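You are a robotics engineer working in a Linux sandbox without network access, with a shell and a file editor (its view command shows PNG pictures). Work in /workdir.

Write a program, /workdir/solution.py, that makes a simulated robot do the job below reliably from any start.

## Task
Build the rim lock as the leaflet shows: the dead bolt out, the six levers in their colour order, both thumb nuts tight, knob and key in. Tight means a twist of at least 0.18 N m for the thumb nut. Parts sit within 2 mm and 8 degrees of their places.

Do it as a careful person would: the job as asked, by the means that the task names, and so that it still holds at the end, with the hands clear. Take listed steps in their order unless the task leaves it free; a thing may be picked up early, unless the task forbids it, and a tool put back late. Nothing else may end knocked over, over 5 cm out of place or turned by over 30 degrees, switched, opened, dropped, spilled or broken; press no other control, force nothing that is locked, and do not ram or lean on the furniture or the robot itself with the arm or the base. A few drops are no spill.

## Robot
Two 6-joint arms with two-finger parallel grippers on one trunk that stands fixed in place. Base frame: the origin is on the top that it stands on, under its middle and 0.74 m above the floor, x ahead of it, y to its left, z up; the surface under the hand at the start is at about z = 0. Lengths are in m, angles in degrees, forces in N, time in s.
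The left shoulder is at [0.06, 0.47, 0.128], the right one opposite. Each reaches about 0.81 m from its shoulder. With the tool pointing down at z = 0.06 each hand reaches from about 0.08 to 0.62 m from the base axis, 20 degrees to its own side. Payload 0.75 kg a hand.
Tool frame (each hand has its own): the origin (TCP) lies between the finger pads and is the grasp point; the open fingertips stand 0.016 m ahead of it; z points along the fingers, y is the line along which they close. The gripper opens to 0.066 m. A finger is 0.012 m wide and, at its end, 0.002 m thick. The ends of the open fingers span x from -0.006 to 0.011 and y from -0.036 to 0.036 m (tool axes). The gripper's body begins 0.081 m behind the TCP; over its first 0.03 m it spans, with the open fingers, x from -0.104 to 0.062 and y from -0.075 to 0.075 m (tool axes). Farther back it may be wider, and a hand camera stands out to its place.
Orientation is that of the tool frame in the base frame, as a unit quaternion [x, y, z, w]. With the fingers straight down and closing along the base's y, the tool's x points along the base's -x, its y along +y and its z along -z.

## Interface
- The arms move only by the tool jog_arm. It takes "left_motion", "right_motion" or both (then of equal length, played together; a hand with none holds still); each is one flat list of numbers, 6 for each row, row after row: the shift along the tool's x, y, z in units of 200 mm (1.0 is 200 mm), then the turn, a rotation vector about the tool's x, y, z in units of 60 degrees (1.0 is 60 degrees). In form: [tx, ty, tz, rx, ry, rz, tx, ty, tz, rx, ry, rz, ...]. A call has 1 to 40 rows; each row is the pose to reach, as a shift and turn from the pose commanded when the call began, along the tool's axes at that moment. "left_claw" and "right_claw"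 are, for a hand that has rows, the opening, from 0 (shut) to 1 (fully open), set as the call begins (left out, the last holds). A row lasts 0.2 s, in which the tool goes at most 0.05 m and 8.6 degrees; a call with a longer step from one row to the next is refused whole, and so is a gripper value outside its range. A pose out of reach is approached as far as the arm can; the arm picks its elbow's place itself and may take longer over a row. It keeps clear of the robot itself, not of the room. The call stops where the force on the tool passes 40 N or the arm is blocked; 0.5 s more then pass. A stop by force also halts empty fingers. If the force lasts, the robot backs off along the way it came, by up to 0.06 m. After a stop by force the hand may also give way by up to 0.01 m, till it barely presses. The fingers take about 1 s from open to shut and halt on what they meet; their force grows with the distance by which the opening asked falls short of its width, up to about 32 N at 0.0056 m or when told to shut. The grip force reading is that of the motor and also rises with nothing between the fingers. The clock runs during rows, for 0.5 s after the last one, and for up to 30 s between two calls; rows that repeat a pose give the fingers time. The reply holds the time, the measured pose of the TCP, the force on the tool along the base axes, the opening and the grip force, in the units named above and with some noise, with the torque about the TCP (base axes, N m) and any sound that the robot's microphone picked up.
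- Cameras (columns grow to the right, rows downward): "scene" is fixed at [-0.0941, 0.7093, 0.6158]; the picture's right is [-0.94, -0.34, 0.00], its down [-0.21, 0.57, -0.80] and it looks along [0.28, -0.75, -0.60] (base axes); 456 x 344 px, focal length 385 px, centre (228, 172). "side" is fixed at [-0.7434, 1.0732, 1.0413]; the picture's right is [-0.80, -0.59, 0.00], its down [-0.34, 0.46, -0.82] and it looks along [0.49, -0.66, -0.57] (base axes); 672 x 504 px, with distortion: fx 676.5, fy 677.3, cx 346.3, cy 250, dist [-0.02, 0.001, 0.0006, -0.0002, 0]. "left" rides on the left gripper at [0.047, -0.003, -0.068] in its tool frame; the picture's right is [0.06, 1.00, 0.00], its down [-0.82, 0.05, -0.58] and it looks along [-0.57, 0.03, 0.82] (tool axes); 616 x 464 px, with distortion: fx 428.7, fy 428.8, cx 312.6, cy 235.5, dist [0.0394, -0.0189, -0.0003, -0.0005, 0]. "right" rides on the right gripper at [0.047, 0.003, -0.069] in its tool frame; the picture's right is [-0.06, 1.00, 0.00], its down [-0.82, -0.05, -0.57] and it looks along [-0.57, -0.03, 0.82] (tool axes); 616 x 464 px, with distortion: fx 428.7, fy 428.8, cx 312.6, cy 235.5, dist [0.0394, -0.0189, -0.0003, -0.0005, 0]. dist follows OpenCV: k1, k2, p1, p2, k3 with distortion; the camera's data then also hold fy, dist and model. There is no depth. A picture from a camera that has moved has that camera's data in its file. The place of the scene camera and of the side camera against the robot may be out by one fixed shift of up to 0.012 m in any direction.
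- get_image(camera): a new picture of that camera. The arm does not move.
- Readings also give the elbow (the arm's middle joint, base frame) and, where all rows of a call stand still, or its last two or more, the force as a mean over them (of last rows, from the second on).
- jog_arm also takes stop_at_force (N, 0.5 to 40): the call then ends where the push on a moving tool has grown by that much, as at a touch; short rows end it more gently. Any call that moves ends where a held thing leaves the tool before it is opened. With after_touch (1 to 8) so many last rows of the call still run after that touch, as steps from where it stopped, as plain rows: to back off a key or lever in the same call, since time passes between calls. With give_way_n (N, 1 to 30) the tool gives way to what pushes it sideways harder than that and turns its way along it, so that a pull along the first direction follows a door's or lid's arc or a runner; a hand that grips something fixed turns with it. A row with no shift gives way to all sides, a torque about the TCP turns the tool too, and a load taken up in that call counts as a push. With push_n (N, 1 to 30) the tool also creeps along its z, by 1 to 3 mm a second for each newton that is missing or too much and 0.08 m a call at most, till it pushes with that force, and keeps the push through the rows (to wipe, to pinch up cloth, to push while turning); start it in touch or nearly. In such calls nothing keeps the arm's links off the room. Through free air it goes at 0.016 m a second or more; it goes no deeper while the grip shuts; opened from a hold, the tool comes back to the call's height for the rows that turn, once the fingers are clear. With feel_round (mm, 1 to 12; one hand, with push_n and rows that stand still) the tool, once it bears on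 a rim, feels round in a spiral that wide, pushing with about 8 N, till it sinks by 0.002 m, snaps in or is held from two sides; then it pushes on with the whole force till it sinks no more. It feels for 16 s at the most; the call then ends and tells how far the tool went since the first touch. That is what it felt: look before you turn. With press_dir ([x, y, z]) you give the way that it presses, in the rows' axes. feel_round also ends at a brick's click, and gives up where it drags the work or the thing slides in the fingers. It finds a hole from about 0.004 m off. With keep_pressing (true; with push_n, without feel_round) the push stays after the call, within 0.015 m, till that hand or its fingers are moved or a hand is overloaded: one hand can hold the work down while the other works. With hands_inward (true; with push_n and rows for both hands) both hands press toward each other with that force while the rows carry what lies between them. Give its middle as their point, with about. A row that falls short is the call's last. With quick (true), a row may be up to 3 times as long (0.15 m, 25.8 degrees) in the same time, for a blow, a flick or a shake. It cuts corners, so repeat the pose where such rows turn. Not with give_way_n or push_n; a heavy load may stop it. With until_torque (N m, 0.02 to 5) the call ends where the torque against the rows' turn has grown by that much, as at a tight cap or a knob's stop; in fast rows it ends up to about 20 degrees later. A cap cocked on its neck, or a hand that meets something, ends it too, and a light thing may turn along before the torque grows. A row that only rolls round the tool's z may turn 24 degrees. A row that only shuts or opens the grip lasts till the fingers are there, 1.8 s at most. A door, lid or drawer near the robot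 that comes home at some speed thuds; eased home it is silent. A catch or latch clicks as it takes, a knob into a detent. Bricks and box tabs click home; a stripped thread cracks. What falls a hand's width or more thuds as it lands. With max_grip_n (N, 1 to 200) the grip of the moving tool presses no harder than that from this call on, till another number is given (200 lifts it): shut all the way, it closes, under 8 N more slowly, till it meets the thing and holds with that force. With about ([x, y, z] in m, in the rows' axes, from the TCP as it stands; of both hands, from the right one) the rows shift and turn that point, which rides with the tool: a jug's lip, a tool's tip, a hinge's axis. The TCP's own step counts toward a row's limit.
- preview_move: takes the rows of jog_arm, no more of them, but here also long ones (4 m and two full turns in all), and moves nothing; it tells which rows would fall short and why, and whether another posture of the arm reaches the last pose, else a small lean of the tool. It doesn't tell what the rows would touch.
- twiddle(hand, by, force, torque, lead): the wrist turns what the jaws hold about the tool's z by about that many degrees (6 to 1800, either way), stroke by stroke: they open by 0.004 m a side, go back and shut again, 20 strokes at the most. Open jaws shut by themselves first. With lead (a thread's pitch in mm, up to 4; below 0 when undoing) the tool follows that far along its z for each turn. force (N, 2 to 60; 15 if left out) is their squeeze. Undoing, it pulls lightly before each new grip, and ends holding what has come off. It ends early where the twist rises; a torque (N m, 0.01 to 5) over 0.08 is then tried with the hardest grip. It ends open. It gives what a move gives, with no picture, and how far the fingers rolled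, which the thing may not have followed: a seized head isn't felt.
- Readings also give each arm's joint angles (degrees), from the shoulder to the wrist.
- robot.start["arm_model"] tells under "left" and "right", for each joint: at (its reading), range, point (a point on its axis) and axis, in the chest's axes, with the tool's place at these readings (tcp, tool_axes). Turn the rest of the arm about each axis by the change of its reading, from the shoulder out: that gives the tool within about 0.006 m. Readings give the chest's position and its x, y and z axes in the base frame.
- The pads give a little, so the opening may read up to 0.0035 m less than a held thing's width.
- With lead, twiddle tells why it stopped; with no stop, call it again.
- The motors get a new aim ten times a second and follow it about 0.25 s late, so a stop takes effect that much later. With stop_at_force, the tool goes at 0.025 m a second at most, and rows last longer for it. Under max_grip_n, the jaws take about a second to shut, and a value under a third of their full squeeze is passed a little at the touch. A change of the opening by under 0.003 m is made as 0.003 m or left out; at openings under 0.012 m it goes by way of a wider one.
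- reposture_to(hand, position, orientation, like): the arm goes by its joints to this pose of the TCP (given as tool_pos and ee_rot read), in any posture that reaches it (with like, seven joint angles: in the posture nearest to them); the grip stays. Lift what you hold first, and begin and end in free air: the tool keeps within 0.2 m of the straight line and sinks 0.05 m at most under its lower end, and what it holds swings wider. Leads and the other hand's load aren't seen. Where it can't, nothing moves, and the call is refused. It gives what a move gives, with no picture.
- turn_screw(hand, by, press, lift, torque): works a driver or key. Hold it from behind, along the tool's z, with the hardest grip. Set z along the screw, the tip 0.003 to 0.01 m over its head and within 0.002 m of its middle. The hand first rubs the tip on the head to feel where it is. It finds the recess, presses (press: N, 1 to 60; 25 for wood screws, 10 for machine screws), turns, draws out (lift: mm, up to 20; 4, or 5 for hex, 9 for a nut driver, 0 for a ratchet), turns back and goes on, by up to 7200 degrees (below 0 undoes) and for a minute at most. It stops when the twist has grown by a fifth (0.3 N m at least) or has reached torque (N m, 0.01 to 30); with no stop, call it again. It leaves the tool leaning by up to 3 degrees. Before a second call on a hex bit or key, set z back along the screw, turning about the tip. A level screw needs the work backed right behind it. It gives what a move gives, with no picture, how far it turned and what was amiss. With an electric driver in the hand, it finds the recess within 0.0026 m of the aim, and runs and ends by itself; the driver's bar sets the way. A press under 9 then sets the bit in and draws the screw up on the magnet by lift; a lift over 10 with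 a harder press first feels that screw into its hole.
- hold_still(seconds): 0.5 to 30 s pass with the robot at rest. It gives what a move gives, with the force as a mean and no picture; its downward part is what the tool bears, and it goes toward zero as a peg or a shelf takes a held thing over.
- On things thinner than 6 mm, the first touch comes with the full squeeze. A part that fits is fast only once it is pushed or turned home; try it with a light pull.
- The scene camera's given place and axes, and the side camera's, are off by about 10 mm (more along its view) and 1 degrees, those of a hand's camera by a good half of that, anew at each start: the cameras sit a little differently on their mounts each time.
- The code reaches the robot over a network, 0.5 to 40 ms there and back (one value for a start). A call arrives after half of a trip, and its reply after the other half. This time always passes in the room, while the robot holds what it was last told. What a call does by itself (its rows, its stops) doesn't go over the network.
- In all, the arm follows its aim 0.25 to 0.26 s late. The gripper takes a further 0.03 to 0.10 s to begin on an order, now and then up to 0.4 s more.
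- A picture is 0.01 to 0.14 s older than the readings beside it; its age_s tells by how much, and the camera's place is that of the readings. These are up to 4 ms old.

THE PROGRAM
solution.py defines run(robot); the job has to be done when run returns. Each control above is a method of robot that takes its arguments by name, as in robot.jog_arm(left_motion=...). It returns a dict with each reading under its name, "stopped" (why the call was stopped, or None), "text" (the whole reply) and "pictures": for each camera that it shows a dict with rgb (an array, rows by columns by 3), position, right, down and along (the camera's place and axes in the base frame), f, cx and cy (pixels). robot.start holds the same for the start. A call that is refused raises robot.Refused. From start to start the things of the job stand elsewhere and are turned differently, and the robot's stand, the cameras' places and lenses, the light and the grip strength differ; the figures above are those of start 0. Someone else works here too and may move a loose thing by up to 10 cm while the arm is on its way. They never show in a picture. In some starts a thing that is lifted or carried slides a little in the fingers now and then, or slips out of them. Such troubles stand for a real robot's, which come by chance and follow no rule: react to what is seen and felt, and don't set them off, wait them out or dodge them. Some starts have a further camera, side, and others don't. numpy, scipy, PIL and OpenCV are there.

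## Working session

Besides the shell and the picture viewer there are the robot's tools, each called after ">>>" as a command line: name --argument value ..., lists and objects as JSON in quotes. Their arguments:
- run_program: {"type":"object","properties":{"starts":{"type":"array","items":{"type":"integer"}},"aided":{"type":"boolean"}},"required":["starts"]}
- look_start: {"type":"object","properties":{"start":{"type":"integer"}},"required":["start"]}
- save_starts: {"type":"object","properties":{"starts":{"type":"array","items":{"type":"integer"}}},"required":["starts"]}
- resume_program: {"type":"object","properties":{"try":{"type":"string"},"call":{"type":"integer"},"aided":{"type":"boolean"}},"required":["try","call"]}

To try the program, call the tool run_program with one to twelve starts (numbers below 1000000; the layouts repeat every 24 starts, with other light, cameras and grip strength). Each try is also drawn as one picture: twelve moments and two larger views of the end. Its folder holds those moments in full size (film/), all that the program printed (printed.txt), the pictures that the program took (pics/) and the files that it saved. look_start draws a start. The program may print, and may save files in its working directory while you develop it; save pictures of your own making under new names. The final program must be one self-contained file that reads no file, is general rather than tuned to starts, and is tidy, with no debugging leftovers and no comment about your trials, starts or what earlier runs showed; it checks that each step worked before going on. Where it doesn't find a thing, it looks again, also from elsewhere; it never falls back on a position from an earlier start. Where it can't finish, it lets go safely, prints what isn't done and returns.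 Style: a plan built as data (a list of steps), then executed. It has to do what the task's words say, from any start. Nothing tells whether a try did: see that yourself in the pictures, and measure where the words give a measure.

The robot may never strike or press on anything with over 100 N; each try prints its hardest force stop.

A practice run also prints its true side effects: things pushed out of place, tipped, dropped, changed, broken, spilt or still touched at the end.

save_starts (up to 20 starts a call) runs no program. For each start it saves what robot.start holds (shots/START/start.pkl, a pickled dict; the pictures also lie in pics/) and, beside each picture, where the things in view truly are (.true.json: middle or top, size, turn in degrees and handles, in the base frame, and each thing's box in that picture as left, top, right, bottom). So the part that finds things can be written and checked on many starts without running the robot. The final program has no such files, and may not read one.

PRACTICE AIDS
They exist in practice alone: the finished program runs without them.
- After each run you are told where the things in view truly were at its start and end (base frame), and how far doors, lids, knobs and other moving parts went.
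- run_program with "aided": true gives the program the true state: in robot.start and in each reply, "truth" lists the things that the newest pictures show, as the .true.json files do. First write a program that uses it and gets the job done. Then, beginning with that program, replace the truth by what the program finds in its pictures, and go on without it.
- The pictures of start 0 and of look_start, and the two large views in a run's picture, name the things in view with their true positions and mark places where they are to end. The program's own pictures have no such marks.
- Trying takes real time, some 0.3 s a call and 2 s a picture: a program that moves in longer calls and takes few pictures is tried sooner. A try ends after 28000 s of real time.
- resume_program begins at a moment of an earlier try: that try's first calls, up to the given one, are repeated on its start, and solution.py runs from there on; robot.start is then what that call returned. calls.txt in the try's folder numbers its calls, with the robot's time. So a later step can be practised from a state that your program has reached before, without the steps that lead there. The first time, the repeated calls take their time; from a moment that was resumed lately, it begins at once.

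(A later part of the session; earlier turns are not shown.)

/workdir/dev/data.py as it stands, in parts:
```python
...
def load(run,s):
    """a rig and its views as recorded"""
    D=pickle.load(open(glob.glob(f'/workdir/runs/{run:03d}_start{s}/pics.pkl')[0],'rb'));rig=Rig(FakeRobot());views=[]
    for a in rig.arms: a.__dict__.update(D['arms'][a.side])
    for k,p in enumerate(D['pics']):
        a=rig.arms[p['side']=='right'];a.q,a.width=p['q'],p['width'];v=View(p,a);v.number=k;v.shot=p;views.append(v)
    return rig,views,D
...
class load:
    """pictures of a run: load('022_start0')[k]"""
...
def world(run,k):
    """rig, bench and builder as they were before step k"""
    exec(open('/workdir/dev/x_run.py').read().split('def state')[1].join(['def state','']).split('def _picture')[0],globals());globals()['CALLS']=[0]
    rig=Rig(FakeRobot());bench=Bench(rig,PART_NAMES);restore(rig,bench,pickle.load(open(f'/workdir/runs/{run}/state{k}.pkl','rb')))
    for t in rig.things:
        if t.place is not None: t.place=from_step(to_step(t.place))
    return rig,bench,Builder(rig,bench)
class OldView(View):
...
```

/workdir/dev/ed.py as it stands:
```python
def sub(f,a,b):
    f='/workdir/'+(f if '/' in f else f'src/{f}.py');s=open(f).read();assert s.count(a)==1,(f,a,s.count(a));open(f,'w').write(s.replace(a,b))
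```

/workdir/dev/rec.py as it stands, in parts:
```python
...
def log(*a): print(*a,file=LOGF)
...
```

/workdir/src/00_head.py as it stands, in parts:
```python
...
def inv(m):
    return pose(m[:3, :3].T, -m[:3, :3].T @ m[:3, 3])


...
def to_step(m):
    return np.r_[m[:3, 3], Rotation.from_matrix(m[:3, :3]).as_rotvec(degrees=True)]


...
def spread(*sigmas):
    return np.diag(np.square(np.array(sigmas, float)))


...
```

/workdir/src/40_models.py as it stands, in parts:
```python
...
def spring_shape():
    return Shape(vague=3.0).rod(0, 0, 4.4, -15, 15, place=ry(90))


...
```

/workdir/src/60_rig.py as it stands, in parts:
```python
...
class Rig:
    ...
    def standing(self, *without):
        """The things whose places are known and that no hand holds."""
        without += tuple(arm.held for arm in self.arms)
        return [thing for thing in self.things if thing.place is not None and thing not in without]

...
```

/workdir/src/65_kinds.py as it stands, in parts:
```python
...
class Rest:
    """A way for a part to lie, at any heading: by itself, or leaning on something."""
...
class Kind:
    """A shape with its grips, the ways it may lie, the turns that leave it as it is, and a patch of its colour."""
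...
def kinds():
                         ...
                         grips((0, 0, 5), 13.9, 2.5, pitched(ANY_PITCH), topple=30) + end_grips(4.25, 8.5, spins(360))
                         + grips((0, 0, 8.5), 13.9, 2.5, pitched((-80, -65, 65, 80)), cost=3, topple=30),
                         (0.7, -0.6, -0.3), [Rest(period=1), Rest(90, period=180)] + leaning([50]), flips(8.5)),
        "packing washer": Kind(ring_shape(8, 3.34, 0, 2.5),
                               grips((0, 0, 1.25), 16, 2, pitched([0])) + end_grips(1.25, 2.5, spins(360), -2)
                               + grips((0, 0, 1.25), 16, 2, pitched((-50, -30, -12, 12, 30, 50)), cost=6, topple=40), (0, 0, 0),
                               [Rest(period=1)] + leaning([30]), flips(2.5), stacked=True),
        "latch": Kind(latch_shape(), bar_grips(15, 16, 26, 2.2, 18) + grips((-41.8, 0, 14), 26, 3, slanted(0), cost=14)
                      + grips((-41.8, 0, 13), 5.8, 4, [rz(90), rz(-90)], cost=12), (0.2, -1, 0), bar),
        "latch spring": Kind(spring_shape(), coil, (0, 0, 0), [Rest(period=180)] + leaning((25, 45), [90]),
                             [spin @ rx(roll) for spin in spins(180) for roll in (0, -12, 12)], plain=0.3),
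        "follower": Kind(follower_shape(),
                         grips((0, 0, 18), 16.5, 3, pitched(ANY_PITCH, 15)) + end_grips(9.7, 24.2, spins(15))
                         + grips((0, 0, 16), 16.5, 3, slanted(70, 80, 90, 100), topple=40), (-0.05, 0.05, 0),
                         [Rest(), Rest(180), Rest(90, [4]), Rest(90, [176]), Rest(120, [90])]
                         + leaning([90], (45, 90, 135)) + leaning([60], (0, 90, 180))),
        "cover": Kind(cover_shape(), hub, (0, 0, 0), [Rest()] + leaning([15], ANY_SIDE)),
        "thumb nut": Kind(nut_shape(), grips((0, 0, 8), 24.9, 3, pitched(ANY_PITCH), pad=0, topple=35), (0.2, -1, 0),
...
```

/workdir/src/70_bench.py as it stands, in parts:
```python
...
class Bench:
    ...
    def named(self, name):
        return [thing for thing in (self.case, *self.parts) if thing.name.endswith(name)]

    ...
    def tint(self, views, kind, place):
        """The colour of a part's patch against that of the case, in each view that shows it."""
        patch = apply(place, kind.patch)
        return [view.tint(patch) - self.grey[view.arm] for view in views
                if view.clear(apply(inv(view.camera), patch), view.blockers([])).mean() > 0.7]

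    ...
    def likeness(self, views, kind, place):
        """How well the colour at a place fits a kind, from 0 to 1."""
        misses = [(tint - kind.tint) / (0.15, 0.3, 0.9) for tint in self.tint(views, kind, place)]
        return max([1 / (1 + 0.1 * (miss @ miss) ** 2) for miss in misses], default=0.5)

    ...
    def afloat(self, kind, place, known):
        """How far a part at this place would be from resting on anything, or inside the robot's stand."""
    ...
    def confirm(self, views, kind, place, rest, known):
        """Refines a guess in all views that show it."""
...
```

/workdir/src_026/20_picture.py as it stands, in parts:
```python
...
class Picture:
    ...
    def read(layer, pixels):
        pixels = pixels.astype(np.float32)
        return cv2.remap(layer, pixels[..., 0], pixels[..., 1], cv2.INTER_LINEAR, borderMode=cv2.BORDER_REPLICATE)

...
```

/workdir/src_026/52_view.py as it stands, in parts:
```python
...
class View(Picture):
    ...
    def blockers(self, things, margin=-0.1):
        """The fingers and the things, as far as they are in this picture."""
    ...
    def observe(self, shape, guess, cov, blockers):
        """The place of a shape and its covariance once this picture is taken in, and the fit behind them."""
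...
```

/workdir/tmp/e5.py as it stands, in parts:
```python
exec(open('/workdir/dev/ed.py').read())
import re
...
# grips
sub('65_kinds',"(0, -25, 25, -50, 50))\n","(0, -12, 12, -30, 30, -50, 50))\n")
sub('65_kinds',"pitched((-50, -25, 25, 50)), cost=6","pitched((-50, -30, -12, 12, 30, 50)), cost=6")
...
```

View /workdir/tmp/a.png

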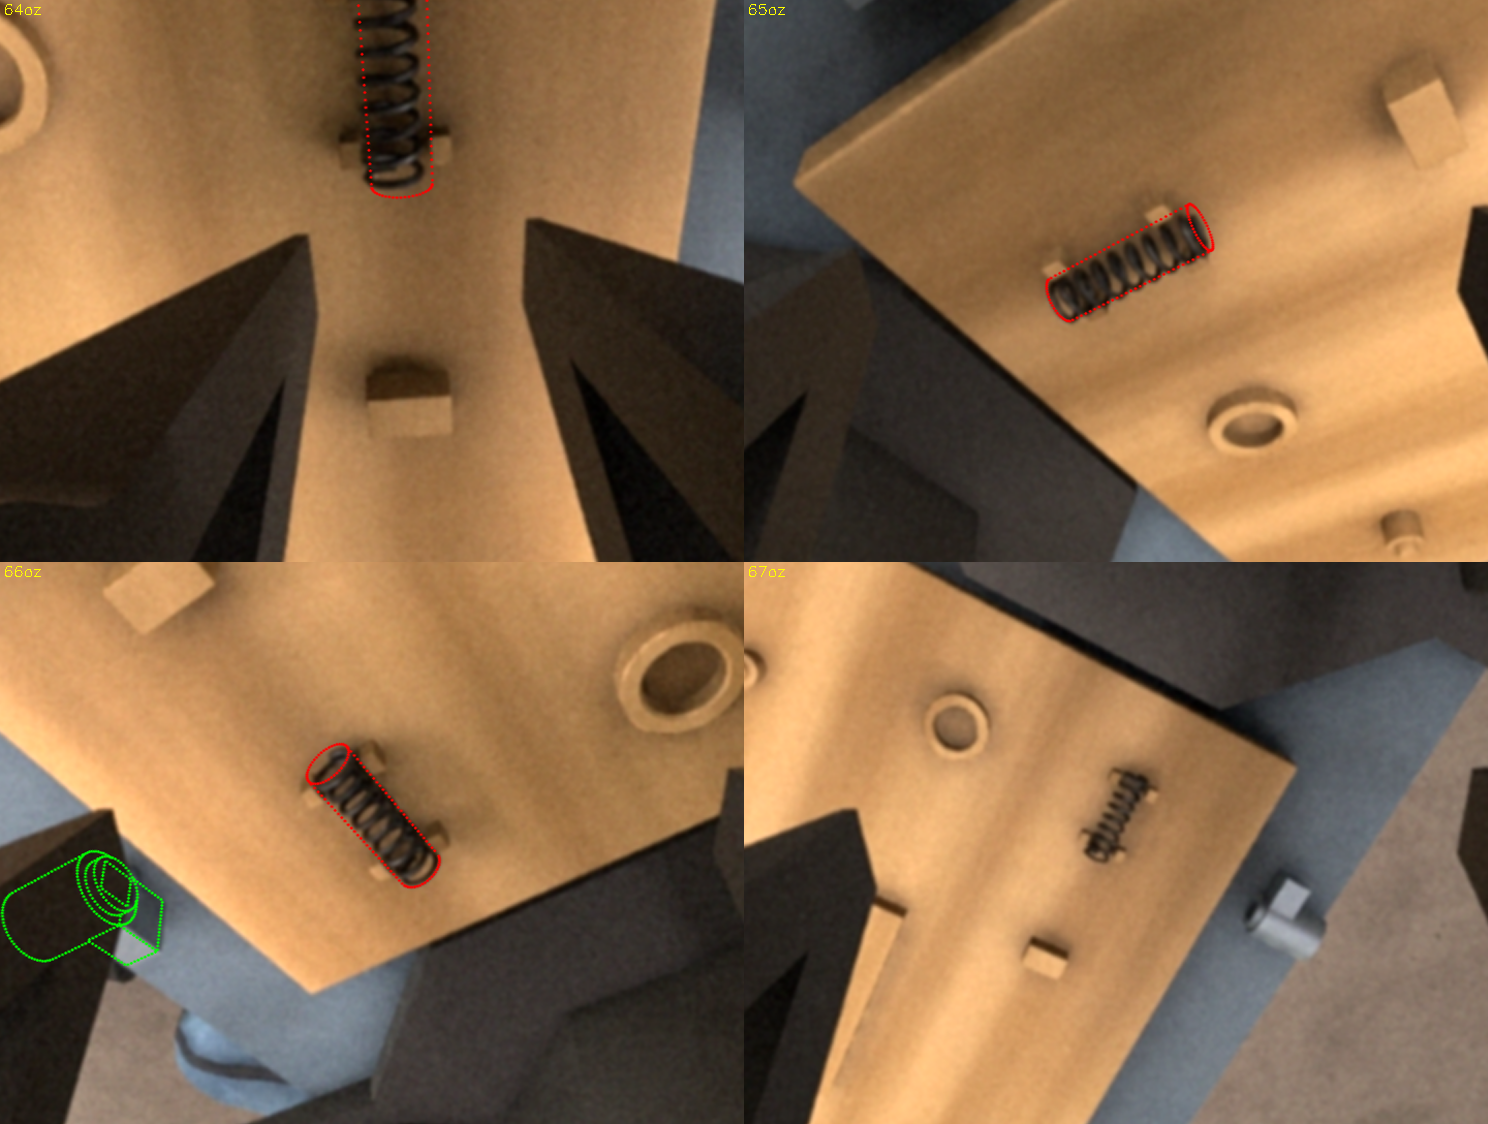

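```bash
cd /workdir && cat src/20_picture.py; grep -n "def spring_shape" -A12 src/40_models.py; grep -n "def key_shape" -A16 src/40_models.py; cat > tmp/t2.py <<'E'
exec(open('/workdir/dev/data.py').read())
rig,bench,b=world('027_start41',12);part=bench.named('latch spring')[0]
D=load('027_start41');V=[OldView(D[k],rig) for k in (64,65,66,67)]
known=rig.standing(part)
for v in V:
    pl,cov,f=v.observe(part.shape,part.place,spread(3,3,3,3,3,5),v.blockers(known));print(f.score,f.count,to_step(inv(part.place)@pl),bench.tint([v],part.kind,pl),bench.likeness([v],part.kind,pl),bench.afloat(part.kind,pl,known))
print(bench.confirm(V[1:3],part.kind,part.place,Rest(),known).merit)
E
python3 tmp/t2.py
```

```text
# ---------------------------------------------------------------- pictures

class Fit:
    """A pose in the camera, what the picture alone says about it, and how well the edges matched."""

    def __init__(self, place, info=np.zeros((6, 6)), pull=np.zeros(6), score=0.0, count=0):
        self.place, self.info, self.pull, self.score, self.count = place, info, pull, score, count
        self.evidence = count * (score - 0.25)


class Picture:
    """An undistorted picture in which edge models are found."""

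    def __init__(self, shot):
        self.focal = np.array([shot["f"], shot.get("fy", shot["f"])])
        self.centre = np.array([shot["cx"], shot["cy"]])
        self.size = shot["rgb"].shape[1::-1]
        lens = np.array([[self.focal[0], 0, self.centre[0]], [0, self.focal[1], self.centre[1]], [0, 0, 1]])
        maps = cv2.initUndistortRectifyMap(lens, np.array(shot.get("dist", np.zeros(5)), float), None, lens,
                                           self.size, cv2.CV_32FC1)
        raw = cv2.remap(shot["rgb"].astype(np.float32), *maps, cv2.INTER_CUBIC, borderMode=cv2.BORDER_REPLICATE)
        self.rgb = cv2.GaussianBlur(np.clip(raw, 0, 255), (0, 0), 0.8)
        self.slopes = [cv2.Scharr(self.rgb, cv2.CV_32F, *d) / 32 for d in ((1, 0), (0, 1))]
        level = cv2.GaussianBlur(self.rgb.mean(axis=2), (0, 0), 2)
        self.grain = float(np.percentile(np.linalg.norm(self.slopes[0], axis=2), 35))
        self.faint = (0.5 + 1.6 * self.grain + 0.02 * level).astype(np.float32)
        axes = np.c_[shot["right"], shot["down"], shot["along"]]
        self.given = pose(Rotation.from_matrix(axes).as_matrix(), np.array(shot["position"]) * 1000)

    def project(self, points):
        return points[..., :2] / np.maximum(points[..., 2:], 1e-3) * self.focal + self.centre

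    def rays(self, pixels):
        flat = (np.asarray(pixels, float) - self.centre) / self.focal
        return np.concatenate([flat, np.ones_like(flat[..., :1])], axis=-1)

    def inside(self, pixels, border=4):
        return np.all((pixels > border) & (pixels < np.array(self.size) - 1 - border), axis=-1)

    @staticmethod
    def read(layer, pixels):
        pixels = pixels.astype(np.float32)
        return cv2.remap(layer, pixels[..., 0], pixels[..., 1], cv2.INTER_LINEAR, borderMode=cv2.BORDER_REPLICATE)

    def clear(self, seen, blockers):
        """Which points, given in the camera, are in the picture and behind no blocker: (shape, place, margin)."""
        keep = (seen[:, 2] > 20) & self.inside(self.project(seen))
        for other, where, margin in blockers:
            k = np.flatnonzero(keep)
            keep[k] = ~other.hides(inv(where)[:3, 3], apply(inv(where), seen[k]), margin)
        return keep

    def visible(self, shape, place, blockers=()):
        index, along = shape.seen_from(inv(place)[:3, 3])
        keep = self.clear(apply(place, shape.points(index, along)), blockers)
        return index[keep], along[keep]

    def outline(self, shape, place, index, along):
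        """Pixels of edge samples, and the edges' normals there."""
        points = shape.points(index, along)
        pixels = self.project(apply(place, points))
        ahead = self.project(apply(place, points + 0.1 * unit(shape.edges[index, 1] - shape.edges[index, 0])))
        return points, pixels, unit(ahead - pixels)[:, ::-1] * [1, -1]

    def across(self, pixels, normals):
        """Slope across edges with these normals, and how sure it is (0 to 1) that one runs there."""
        gx, gy = (self.read(s, pixels) for s in self.slopes)
        nx, ny = normals[:, None, :1], normals[:, None, 1:]
        slope = np.linalg.norm(gx * nx + gy * ny, axis=-1)
        clean = np.maximum(slope - 1.2 * np.linalg.norm(gy * nx - gx * ny, axis=-1), 0) ** 2
        return slope, clean / (clean + self.read(self.faint, pixels) ** 2)

    def edges_near(self, pixels, normals, reach):
        """For each sample the offsets of the edges found along its normal, and their weights."""
        offsets = np.arange(-int(reach) - 1, int(reach) + 2, dtype=float)
        slope, sure = self.across(pixels[:, None] + offsets[None, :, None] * normals[:, None], normals)
        a, b, c = slope[:, :-2], slope[:, 1:-1], slope[:, 2:]
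        peak = (b > a) & (b >= c)
        fine = np.where(peak, 0.5 * (a - c) / np.minimum(a - 2 * b + c, -1e-6), 0)
        return offsets[1:-1] + fine, peak * sure[:, 1:-1]

    def rates(self, place, points, normals):
        """How many pixels each sample moves along its normal for a step of the shape in its own axes."""
        seen = apply(place, points)
        scaled = normals * self.focal / seen[:, 2:]
        g = np.c_[scaled, -np.sum(scaled * seen[:, :2], axis=1) / seen[:, 2]] @ place[:3, :3]
        return np.c_[g, np.radians(np.cross(points, g))]

    def fit(self, shape, start, cov, blockers=(), reach=6.0, prior=None):
        """Pulls the shape onto the edges within reach pixels, held to the prior pose by cov."""
        stiff, prior = np.linalg.inv(cov), start if prior is None else prior
        place, index = start, None
        for width in [w for w in (16, 9, 5, 2.5) if w < reach] + [1.4, 0.8]:
            if index is None or width > 2:
                index, along = self.visible(shape, place, blockers)
            if len(index) < 8:
                return Fit(start)
            points, pixels, normals = self.outline(shape, place, index, along)
            offsets, sure = self.edges_near(pixels, normals, 2.5 * width + 1)
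            rates, rows = self.rates(place, points, normals), np.arange(len(index))
            # the samples of one edge err together, and so count for less than their number
            share = 1 / (0.25 + 0.03 * np.bincount(index)[index]) / max(1.0, (width / 2) ** 2)
            away, step = to_step(inv(prior) @ place), np.zeros(6)
            for _ in range(5):
                miss = offsets - (rates @ step)[:, None]
                weights = sure / (1 + (miss / width) ** 2) ** 2
                best = weights.argmax(axis=1)
                w = weights[rows, best] * share
                info = rates.T @ (rates * w[:, None])
                step = np.linalg.solve(info + stiff, rates.T @ (w * offsets[rows, best]) - stiff @ away)
            place = place @ from_step(step)
        miss = offsets[rows, best] - rates @ step
        score = np.mean(sure[rows, best] * np.exp(-0.5 * (miss / 0.9) ** 2))
        return Fit(place, info, rates.T @ (w * miss), float(score), len(index))

    def slide(self, shape, place, reach, blockers=(), keep=1):
        """The best places of the shape when it is shifted across the view by up to reach pixels."""
        index, along = self.visible(shape, place, blockers)
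        if len(index) < 8:
            return []
        pick = np.linspace(0, len(index) - 1, min(len(index), 260)).astype(int)
        points, pixels, normals = self.outline(shape, place, index[pick], along[pick])
        steps = np.arange(-reach, reach + 1, 2.0)
        shifts = np.stack(np.meshgrid(steps, steps), axis=-1).reshape(-1, 2)
        score = self.across(pixels[:, None] + shifts[None], normals)[1].mean(axis=0).reshape(len(steps), -1)
        peaks = np.flatnonzero(score >= cv2.dilate(score, np.ones((5, 5), np.uint8)))
        depth = apply(place, points)[:, 2].mean()
        return [(score.flat[k], at(*(shifts[k] / self.focal * depth), 0) @ place)
                for k in peaks[np.argsort(-score.flat[peaks])[:keep]]]


153:def spring_shape():
154-    return Shape(vague=3.0).rod(0, 0, 4.4, -15, 15, place=ry(90))
155-
156-
157-def board_shape(length, width):
158-    """A board on the table, with the origin in the middle of its top."""
159-    return Shape().box(-length / 2, length / 2, -width / 2, width / 2, -BOARD_HEIGHT, 0)
160-
161-
162-def parts_board_shape():
163-    s = board_shape(219, 199.3).add(ring_shape(10.9, 5.25, 0, 36.3), at(-70.2, 62, 0))
164-    s.add(ring_shape(9.75, 6.6, 0, 4.4), at(73.9, 0, 0))
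165-    for x, y in itertools.product((60, 82), (-62.4, -49.6)):
140:def key_shape():
141-    upright = rz(90) @ rx(90)
142-    bit = np.array([(-2, 0.3), (-2, 9), (-12, 9), (-12, 5.6), (-10.5, 5.6), (-10.5, 3.6), (-12, 3.6), (-12, 0.3)])
143-    s = Shape().rod(0, 0, 3.38, 0, 38.6).prism(bit, -1.5, 1.5, place=upright)
144-    s.prism(rectangle(-13.9, 13.9, 38.6, 60.4, 8.95), -2.05, 2.05, place=upright)
145-    return s.rod(0, 52.5, 3.4, -2.05, 2.05, hole=True, place=upright)
146-
147-
148-def knob_shape():
149-    s = Shape().lathe(0, 0, [(18.7, 50.7), (19.9, 54.3), (19.9, 61.65), (17, 65.7), (8, 67.5)])
150-    return s.box(-3.34, 3.34, -3.34, 3.34, 0, 34.8).lathe(0, 0, [(8.8, 34.8), (7.1, 50.7)])
151-
152-
153-def spring_shape():
154-    return Shape(vague=3.0).rod(0, 0, 4.4, -15, 15, place=ry(90))
155-
156-
0.5989185593668943 81 [ 0.72  1.22 -0.51 -0.19 -0.89  0.19] [array([ 0.22, -0.34, -1.43], dtype=float32)] 0.21752758129778685 0.6468667947932651
0.8665524989776798 40 [ 1.16  0.99  1.04 -0.03  1.76  1.26] [array([ 0.2 , -0.28, -0.86], dtype=float32)] 0.43134751702470236 0.6770994503071215
0.7118857583622891 65 [ 0.95  1.45 -0.12  0.04 -0.59  0.3 ] [array([ 0.2 , -0.25, -1.07], dtype=float32)] 0.4059359060715829 0.17593316241306134
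0.6672688579620228 65 [ 0.26  1.48 -0.4   0.17 -1.68  1.13] [array([ 0.21, -0.27, -0.75], dtype=float32)] 0.44849232357403573 0.7411009100493011
0.26264202573619566
```

```bash
cd /workdir && cat > tmp/t3.py <<'E'
exec(open('/workdir/dev/data.py').read())
import re
R={}
for run in ['027_start26','027_start29','027_start31','027_start33','027_start41','027_start46','026_start3','026_start12','026_start19','026_start20']:
    D=load(run);L=open(f'runs/{run}/log.txt').read().split('\n')
    rig,bench,b=world(run,min(int(f.split('state')[1][:-4]) for f in glob.glob(f'runs/{run}/state*.pkl')))
    for i,l in enumerate(L):
        if 'before grip' in l:
            m=None
            for j in range(1,4):
                m=m or re.match(r'\[\d+ p(\d+)\] ([a-z ]+?) ([\d.]+) \d+ \[',L[i-j])
            if not m: continue
            k,name=int(m[1]),m[2];p=D[k]
            if p['rgb'] is None: continue
            v=OldView(p,rig);pls=[pl for n,pl in p['places'] if n==name and pl is not None];pl=min(pls,key=lambda q:np.linalg.norm(q[:3,3]-p['cam'][:3,3]))
            kind=bench.named(name)[0].kind;t=bench.tint([v],kind,pl)
            if t: R.setdefault(name,[]).append(np.r_[t[0],bench.likeness([v],kind,pl),float(m[3])])
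for n,a in R.items():
    a=np.array(a);print(n,bench.named(n)[0].kind.tint,len(a),a.mean(0).round(2),a.std(0).round(2),a[:,3:].min(0).round(2))
E
python3 tmp/t3.py
```

```text
dead bolt [0 0 0] 6 [ 0.03 -0.03  0.19  1.    0.81] [0.   0.   0.08 0.   0.04] [1.   0.76]
key bush [ 0.7 -0.6 -0.3] 11 [ 0.63 -0.61 -0.52  0.92  0.83] [0.07 0.08 0.25 0.15 0.07] [0.55 0.71]
packing washer [0 0 0] 6 [ 0.06 -0.11  0.29  0.98  0.8 ] [0.01 0.01 0.11 0.01 0.01] [0.97 0.79]
latch [ 0.2 -1.   0. ] 10 [ 0.41 -1.26 -0.88  0.43  0.73] [0.02 0.06 0.11 0.09 0.04] [0.28 0.69]
latch spring [0 0 0] 6 [ 0.22 -0.32 -1.35  0.25  0.56] [0.01 0.02 0.16 0.04 0.04] [0.22 0.51]
follower [-0.05  0.05  0.  ] 11 [-0.06  0.03 -0.29  0.99  0.77] [0.02 0.02 0.2  0.01 0.07] [0.98 0.63]
thumb nut [ 0.2 -1.   0. ] 43 [ 0.24 -0.83 -0.13  0.98  0.77] [0.02 0.04 0.19 0.01 0.04] [0.95 0.6 ]
key [0 0 0] 18 [ 0.05 -0.06 -0.06  0.99  0.72] [0.04 0.05 0.15 0.02 0.06] [0.93 0.56]
knob [ 0  0 -1] 7 [-0.    0.02 -1.01  1.    0.7 ] [0.01 0.02 0.16 0.   0.03] [1.   0.65]
red lever [ 0.95 -0.1  -0.35] 1 [ 0.98 -0.08 -0.46  1.    0.93] [0. 0. 0. 0. 0.] [1.   0.93]
white lever [ 0.05 -0.05  0.55] 1 [ 0.05 -0.07  0.57  1.    0.91] [0. 0. 0. 0. 0.] [1.   0.91]
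blue lever [-0.35  0.55  0.  ] 1 [-0.33  0.55 -0.14  1.    0.88] [0. 0. 0. 0. 0.] [1.   0.88]
black lever [ 0.05  0.   -0.5 ] 1 [ 0.04 -0.02 -0.57  1.    0.88] [0. 0. 0. 0. 0.] [1.   0.88]
green lever [-0.75 -0.5   0.15] 1 [-0.79 -0.55 -0.02  1.    0.92] [0. 0. 0. 0. 0.] [1.   0.92]
purple lever [ 0.45  0.55 -0.15] 1 [ 0.5   0.62 -0.39  0.99  0.89] [0. 0. 0. 0. 0.] [0.99 0.89]
```

```bash
cd /workdir && python3 - <<'E'
exec(open('dev/ed.py').read())
sub('65_kinds','cost=12), (0.2, -1, 0), bar)','cost=12), (0.35, -1.15, -0.5), bar)')
sub('65_kinds','Kind(spring_shape(), coil, (0, 0, 0),','Kind(spring_shape(), coil, (0.15, -0.2, -1),')
E
for s in 26 29 33; do echo $s; awk '/==== step 19/,/==== step 20/' runs/027_start$s/log.txt | grep -v "  lower" | cut -c1-150 | head -42; done; cat dev/pv.py
```

```text
26
==== step 19 key call 883 cpu 113 real 3695
[886 p128] move ('right', np.float64(0.4), 18.1, 0, 10.1, 0, 0, 0)
[886 p128] - None
[891 p129] key 0.75 171 [0.47 0.64 0.97 0.67 0.05 0.08]
[894 p129] before grip [-0.46 -0.03 -0.65 -0.37 -0.25 -0.1 ] 0 [-0.6 -1.8 -0.3]
[896 p129] after grip [-1.01  0.09 -0.5  -0.36 -0.35 -0.15] 3.6
[899 p130] in hand 0.66 0.64 0.66 136 [-0.19 -0.09  0.26  0.36  1.07  0.47]
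[899 p130] case 0.54 268 [-0.66 -0.63  0.16  0.07 -0.02  0.61]
[899 p130] cover 0.68 198 [ 0.89  0.09 -0.02  0.04  0.02 -0.04]
[904 p130] over [ -0.65   0.62 -20.63   1.12  -1.18  -0.17] 0 11
[930 p131] in hand 0.55 0.57 0.55 125 [-0.53 -0.02 -0.41  0.01 -2.59  0.21]
[930 p131] case 0.51 265 [ 0.28 -0.05 -0.21  0.06  0.01 -0.03]
[930 p131] cover 0.69 189 [ 0.03 -0.    0.01  0.   -0.01 -0.03]
[935 p131] over [  0.44  -0.03 -18.97  -2.24  -1.36   0.16] 0 11
[961 p132] in hand 0.6 0.53 0.6 130 [ 0.93 -0.04 -0.66 -0.36 -1.34 -0.16]
[961 p132] case 0.56 270 [-0.2   0.23  0.11 -0.06  0.1  -0.01]
[961 p132] cover 0.71 191 [-0.01 -0.04  0.02 -0.01  0.01  0.03]
[962 p132] over [  0.5    0.07 -20.81  -1.73  -1.75   0.19] 0 11
[988 p133] in hand 0.57 0.53 0.57 132 [-0.01 -0.01 -0.14  0.42 -0.09 -0.02]
[988 p133] case 0.57 263 [ 0.06 -0.25 -0.04 -0.11 -0.09  0.02]
[988 p133] cover 0.73 190 [ 0.02  0.03 -0.   -0.   -0.   -0.04]
[990 p133] over [ -0.16   0.39 -20.84  -0.26  -1.1   -0.1 ] 0 11
[1053 p134] in hand 0.58 0.58 0.58 134 [ 0.05  0.01 -0.18  0.11  0.67 -0.14]
[1053 p134] case 0.6 274 [ 0.37 -0.09  0.   -0.03 -0.03 -0.01]
[1053 p134] cover 0.74 196 [-0.    0.01  0.02 -0.    0.01 -0.01]
[1054 p134] over [ -0.73  -0.2  -20.78   0.46  -0.98  -0.05] 0 11
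[1091 p135] in hand 0.57 0.55 0.57 132 [-0.25  0.    0.19  0.1  -0.13 -0.06]
[1091 p135] case 0.58 270 [-0.26  0.1   0.03 -0.03 -0.05 -0.07]
[1091 p135] cover 0.71 195 [-0.05 -0.04  0.   -0.02 -0.01  0.06]
[1096 p135] over [  0.48  -0.26 -20.22  -0.03  -1.5   -0.08] 0 11
[1125 p136] in hand 0.59 0.6 0.59 127 [-0.01  0.03 -0.04 -0.22 -0.31  0.03]
[1125 p136] set down [310.   -30.     0.     0.     0.   -44.28] 0.0 0 3.07
[1132 p136] SNAG the key does not go in
[1137 p137] inspect key 1 False False
[1140 p138] inspect key 2 0.63 [308.85 -31.81   0.85   0.53   0.04 -44.12]
[1140 p138] move ('right', np.float64(0.2), 18.1, 0, 10.1, 0, 0, 0)
[1140 p138] - None
[1144 p139] key 0.64 167 [ 0.71  0.37  0.72  0.57 -0.    0.14]
[1148 p139] before grip [ 0.35  0.53  0.68 -0.12 -0.04  0.05] 0 [2.  2.2 0.4]
[1150 p139] after grip [-1.31  1.17  0.12 -0.29 -0.36  0.08] 3.6
[1153 p140] in hand 0.52 0.52 0.52 127 [ 0.32 -0.09 -0.05  0.29  0.43  0.26]
[1153 p140] case 0.54 266 [-0.48 -0.04 -0.04 -0.03  0.07  0.09]
29
==== step 19 key call 608 cpu 84 real 2463
[608 p103] move ('right', np.float64(0.4), 18.1, 0, 10.1, 0, 0, 0)
[608 p103] - None
[611 p104] key 0.75 194 [-0.06  0.95  1.3  -0.02  0.06  0.31]
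[614 p104] before grip [-0.1   0.05 -0.31 -0.6  -0.52 -0.14] 0 [-1.7 -2.7  0.8]
[616 p104] after grip [-0.44  0.4  -0.19 -0.65 -0.61 -0.07] 3.5
[619 p105] in hand 0.7 0.68 0.7 129 [ 0.25 -0.12 -0.31  0.42 -2.4  -0.05]
[619 p105] case 0.59 218 [ 0.02  0.6  -0.01  0.09 -0.04 -0.03]
[619 p105] cover 0.68 187 [ 0.24  0.18 -0.    0.07  0.02  0.03]
[620 p105] over [  0.27   0.74 -19.02  -1.4   -1.55  -0.32] 0 10
[646 p106] in hand 0.68 0.67 0.68 126 [-0.1  -0.04 -0.26  0.41 -0.56  0.07]
[646 p106] case 0.65 216 [ 0.06 -0.01 -0.26 -0.01  0.04 -0.07]
[646 p106] cover 0.74 185 [-0.01  0.03 -0.01  0.01  0.01  0.03]
[647 p106] over [ -0.1   -0.82 -19.    -0.28  -0.58  -0.08] 0 10
[673 p107] in hand 0.64 0.67 0.64 144 [ 0.09 -0.02 -0.34  0.13 -0.01 -0.01]
[673 p107] case 0.65 216 [-0.34  0.1   0.32 -0.04 -0.05  0.12]
[673 p107] cover 0.75 188 [-0.01  0.   -0.01  0.02  0.   -0.  ]
[675 p107] over [ -0.14   0.02 -19.33  -0.09  -1.22  -0.01] 0 10
[701 p108] in hand 0.63 0.65 0.63 150 [ 0.04 -0.   -0.32  0.03  0.13 -0.12]
[701 p108] case 0.67 220 [ 0.11  0.07 -0.22 -0.03 -0.03 -0.08]
[701 p108] cover 0.77 190 [-0.01 -0.   -0.01  0.01 -0.    0.02]
[705 p108] over [  0.02   0.09 -20.29   0.17  -1.07   0.2 ] 0 10
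[730 p109] in hand 0.62 0.63 0.62 145 [-0.07  0.03 -0.12 -0.38  0.06 -0.04]
[730 p109] case 0.65 219 [-0.06 -0.25  0.1  -0.02 -0.03  0.04]
[730 p109] cover 0.75 185 [ 0.01  0.01 -0.01  0.02  0.02 -0.03]
[734 p109] over [  0.39   0.09 -20.85   0.28  -1.53   0.1 ] 0 10
[759 p110] in hand 0.66 0.66 0.66 148 [-0.01 -0.02 -0.19  0.08  0.05  0.01]
[759 p110] case 0.67 219 [-0.11  0.17  0.05  0.04 -0.   -0.07]
[759 p110] cover 0.77 190 [ 0.    0.   -0.    0.02  0.01  0.01]
[761 p110] over [ -0.75  -0.49 -20.46   0.17  -1.2    0.14] 0 10
[787 p111] in hand 0.64 0.64 0.64 149 [ 0.12  0.02 -0.57 -0.15  0.01 -0.12]
[787 p111] set down [310.   -90.     0.     0.     0.   -46.91] 0.0 0 3.31
[794 p111] SNAG the key does not go in
[799 p112] inspect key 1 False False
[801 p113] inspect key 2 0.6 [301.34 -90.65   4.48 -30.33 -86.86 -30.53]
[801 p113] move None
[801 p113] aside ('right', np.float64(32.2), 20.8, 0, 12.8, 1.5, 1, 2)
[804 p114] key 0.7 244 [-0.15  0.2  -0.29  0.05  0.19  0.11]
[807 p114] before grip [-0.6   0.2  -0.24 -0.52 -0.2  -0.23] 0 [1.7 2.5 0.9]
[809 p114] after grip [-0.6   0.1  -0.26 -0.5  -0.19 -0.26] 5.8
[811 p115] in hand 0.64 0.65 0.64 118 [ 0.04 -0.37  1.07 -0.54 -0.52  0.01]
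[811 p115] set down [288.66 -68.66   3.38  98.76 -41.96 103.04] 88.0 0 1.29
33
==== step 19 key call 595 cpu 91 real 2236
[595 p103] move ('right', np.float64(0.4), 18.1, 0, 10.1, 0, 0, 0)
[595 p103] - None
[598 p104] key 0.74 178 [-0.08  0.38  0.76  0.52  0.1  -0.11]
[605 p104] before grip [-0.58  0.58 -0.38 -0.51 -0.33  0.01] 0 [-0.4 -1.9  0.6]
[607 p104] after grip [-1.06  1.14 -0.25 -0.67 -0.44  0.  ] 3.5
[610 p105] in hand 0.65 0.64 0.65 104 [-0.07 -0.42  0.64  0.11 -1.52  1.09]
[610 p105] case 0.57 173 [ 1.6   0.82 -0.54 -0.15 -0.09  0.13]
[610 p105] cover 0.69 137 [-0.37 -0.07 -0.01 -0.02 -0.01  0.05]
[611 p105] over [  0.13   0.2  -19.35  -1.79  -1.27   0.02] 0 10
[640 p106] case 0.67 321 [-0.08 -0.18  0.4   0.05 -0.15 -0.03]
[640 p106] key 0.57 185 [ 0.41 -0.35  0.83  0.09  0.19  1.4 ]
[640 p106] seated [ 0.51 -0.39  0.83  0.09  0.19  1.4 ] 1.0
  truth key bush [0.153, -0.008, 0.016] 154.0 0
  truth pipe key [0.153, -0.008, 0.05] -89.0 0
==== step 20 knob call 640 cpu 93 real 2506
# pv.py run idx... : pictures of a run with believed places overlaid (append r for raw)
exec(open('/workdir/dev/data.py').read())
K=kinds();D=load(sys.argv[1]);ims=[];lab=[]
for a in sys.argv[2:]:
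    k=int(a.rstrip('rzo'));p=D[k];pic=Picture(p);items=[]
    if 'o' in a:
        items=[(K[n].shape if n in K else case_shape(),inv(p['cam'])@M) for n,M in p['places'] if M is not None and (n in K or n=='case') and not(p['held'] and p['held'][0]==n) and np.linalg.norm((inv(p['cam'])@M)[:3,3])<250]
        if p['held']: items.append((K[p['held'][0]].shape,inv(p['Y'])@p['held'][1]))
    ims.append(overlay(pic,items,2,(130,40,490,312) if 'z' in a else None));lab.append(a)
n=len(ims);cols=1 if n==1 else 2 if n<=4 else 3;w=1500//cols if n>1 else 1100
cv2.imwrite('/workdir/tmp/a.png',fitmont(ims,cols,w,w*3//4,lab))
```

```bash
cd /workdir && cat > tmp/t4.py <<'E'
exec(open('/workdir/dev/data.py').read())
import re
for f in sorted(glob.glob('runs/02[2-7]_start*/log.txt')):
    run=f.split('/')[1];L=open(f).read().split('\n')
    try: D=load(run)
    except Exception: continue
    for i,l in enumerate(L):
        m=re.match(r'\[\d+ p(\d+)\] in hand',l)
        if m and 'after grip' in L[i-1] and 'set down' not in L[i+1]:
            p=D.pics[int(m[1])]
            if not p.get('held') or p['held'][0]!='key': continue
            H=p['held'][1];j=i+1;hs=[]
            while j<len(L) and 'in hand' not in L[j] and 'seated' not in L[j] and '====' not in L[j]:
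                if '  lower' in L[j]: hs.append(-float(L[j].split('[')[2].split(']')[0].split()[2]))
                j+=1
            print(run,m[1],'bit dir',H[:3,1].round(2),'axis',H[:3,2].round(2),l.split('in hand')[1],np.round(hs).astype(int))
E
python3 tmp/t4.py | cut -c1-260
```

```text
023_start4 107 bit dir [-1.  0. -0.] axis [ 0.   -0.01 -1.  ]  0.68 0.74 0.68 143 [ 0.3   0.   -1.13  0.2   0.42  0.  ] [17 17 17 17 17 17]
025_start1 69 bit dir [-1.   -0.   -0.01] axis [ 0.01 -0.01 -1.  ]  0.65 0.64 0.65 155 [ 0.2  -0.18 -0.48  0.44 -0.28  0.35] [18 18 18 18 18 13 10  5  2  2]
025_start13 67 bit dir [-1.    0.   -0.01] axis [ 0.01 -0.01 -1.  ]  0.64 0.7 0.7 142 [ 0.09 -0.1  -0.4   0.24 -0.04  0.21] [20 18 18 18 17 17 16 13 11  4  2  2]
025_start16 95 bit dir [ 1. -0. -0.] axis [-0. -0. -1.]  0.63 0.65 0.63 85 [-0.48  0.12  1.77  0.19  0.15 -0.16] [16 12  8  1]
025_start6 72 bit dir [-1. -0.  0.] axis [-0.  0. -1.]  0.73 0.7 0.73 112 [ 0.1   0.04 -0.56  0.38 -2.4   0.19] [17 17 17 17 17 17]
025_start8 87 bit dir [-1. -0. -0.] axis [ 0. -0. -1.]  0.73 0.75 0.73 147 [ 0.07 -0.06 -0.69  0.65 -0.05 -0.08] [18 18 18 18 17]
026_start12 67 bit dir [-1.   -0.   -0.01] axis [ 0.01  0.   -1.  ]  0.75 0.76 0.75 161 [ 0.5   0.05 -0.6   0.26 -0.06  0.18] [18 18 18 18 17 17 17 17 17 17 17]
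026_start17 61 bit dir [-1.  0. -0.] axis [ 0.   -0.01 -1.  ]  0.6 0.62 0.6 169 [ 0.22 -0.07 -0.59  0.16 -0.21  0.18] [18 18 18 18 18 18 18 17 17 17]
026_start19 67 bit dir [-1.  0. -0.] axis [ 0. -0. -1.]  0.7 0.7 0.7 134 [ 0.56 -0.1  -0.16  0.68  0.26  0.31] [17 17 17 17 17 17 17 10  5  2  2]
026_start20 63 bit dir [-1.   -0.   -0.01] axis [ 0.01 -0.01 -1.  ]  0.65 0.65 0.65 146 [ 0.39 -0.08 -0.79  0.14  0.66  0.13] [19 18 18 18 18 18 18 18 18 18 18]
026_start22 68 bit dir [ 1.   -0.    0.01] axis [ 0.01  0.01 -1.  ]  0.5 0.48 0.61 55 [-0.69  0.1   0.42 -0.14 -0.27  0.53] [17 17 17 17 17 17 17 17 12  7  7  7  2  1]
026_start3 68 bit dir [-1. -0. -0.] axis [ 0.   -0.01 -1.  ]  0.74 0.75 0.74 153 [-0.04 -0.13 -0.17  0.28  0.1   0.03] [17 17 17 17 17 17 12  8  3  2  2]
027_start26 130 bit dir [-1.    0.   -0.01] axis [ 0.01 -0.01 -1.  ]  0.66 0.64 0.66 136 [-0.19 -0.09  0.26  0.36  1.07  0.47] [19 19 18 16 15 15 15 16 14 17 16 17]
027_start26 140 bit dir [-1.   -0.   -0.01] axis [ 0.01 -0.   -1.  ]  0.52 0.52 0.52 127 [ 0.32 -0.09 -0.05  0.29  0.43  0.26] [19 18 18 15 13 12  8  8  8  9  8  9  9  9  9  9  9  8]
027_start26 150 bit dir [-1. -0.  0.] axis [-0.  0. -1.]  0.61 0.54 0.61 122 [-0.22 -0.01  0.06  0.12 -2.27  0.48] [20 18 17 17 17 16 16 17 17 16 16 16 16]
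027_start26 164 bit dir [ 0.01 -1.   -0.  ] axis [ 0.81  0.01 -0.59]  0.75 0.75 0.75 225 [-0.15  0.    0.39 -0.07 -0.04 -0.98] [19 18 18 18 19 18 18 18 18 18 18 18]
027_start26 170 bit dir [-0.01 -1.   -0.01] axis [ 0.81 -0.01 -0.58]  0.75 0.76 0.75 221 [-0.32  0.2   0.68  0.   -0.24 -0.2 ] [18 18 18 18 19 18 18 18 18 18 17 18]
027_start26 180 bit dir [ 0.01 -1.   -0.01] axis [ 0.81  0.01 -0.59]  0.74 0.74 0.74 226 [-0.21  0.2   0.65  0.87 -0.38 -0.32] [18 18 18 18 18 18 18 18 18 18 18]
027_start26 190 bit dir [-0. -1. -0.] axis [ 0.81 -0.   -0.58]  0.76 0.76 0.76 223 [-0.15  0.12  0.53 -0.14 -0.04 -0.38] [17 17 17 17 17 17 17 17 17 17 17 17]
027_start26 200 bit dir [-0.01 -1.   -0.02] axis [ 0.82  0.   -0.58]  0.75 0.75 0.75 223 [-0.48  0.18  0.58 -1.21  0.    0.79] [18 18 18 18 18 18 18 18 17 18 18 17]
027_start29 105 bit dir [-1.    0.   -0.01] axis [ 0.01 -0.01 -1.  ]  0.7 0.68 0.7 129 [ 0.25 -0.12 -0.31  0.42 -2.4  -0.05] [17 17 17 17 17 17 17 17 17 17 17 17]
027_start29 119 bit dir [ 0.  1. -0.] axis [ 0.71 -0.   -0.71]  0.74 0.74 0.74 217 [-0.4  -0.04  0.45  0.31 -0.04  0.39] [17 17 17 17 17 17 17 17 17 17 17 16]
027_start33 105 bit dir [-1.   -0.   -0.01] axis [ 0.01 -0.01 -1.  ]  0.65 0.64 0.65 104 [-0.07 -0.42  0.64  0.11 -1.52  1.09] [16 16 16 16 16 16 13 10  6  6  6  6  6  6  3  1  1]
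027_start41 128 bit dir [-1.  0. -0.] axis [ 0. -0. -1.]  0.65 0.67 0.65 148 [ 0.27 -0.09 -0.64  0.43 -0.34  0.2 ] [17 17 17 17 17 17 13  9  9  9  9  9  9  9  9  9  9  9  9]
```

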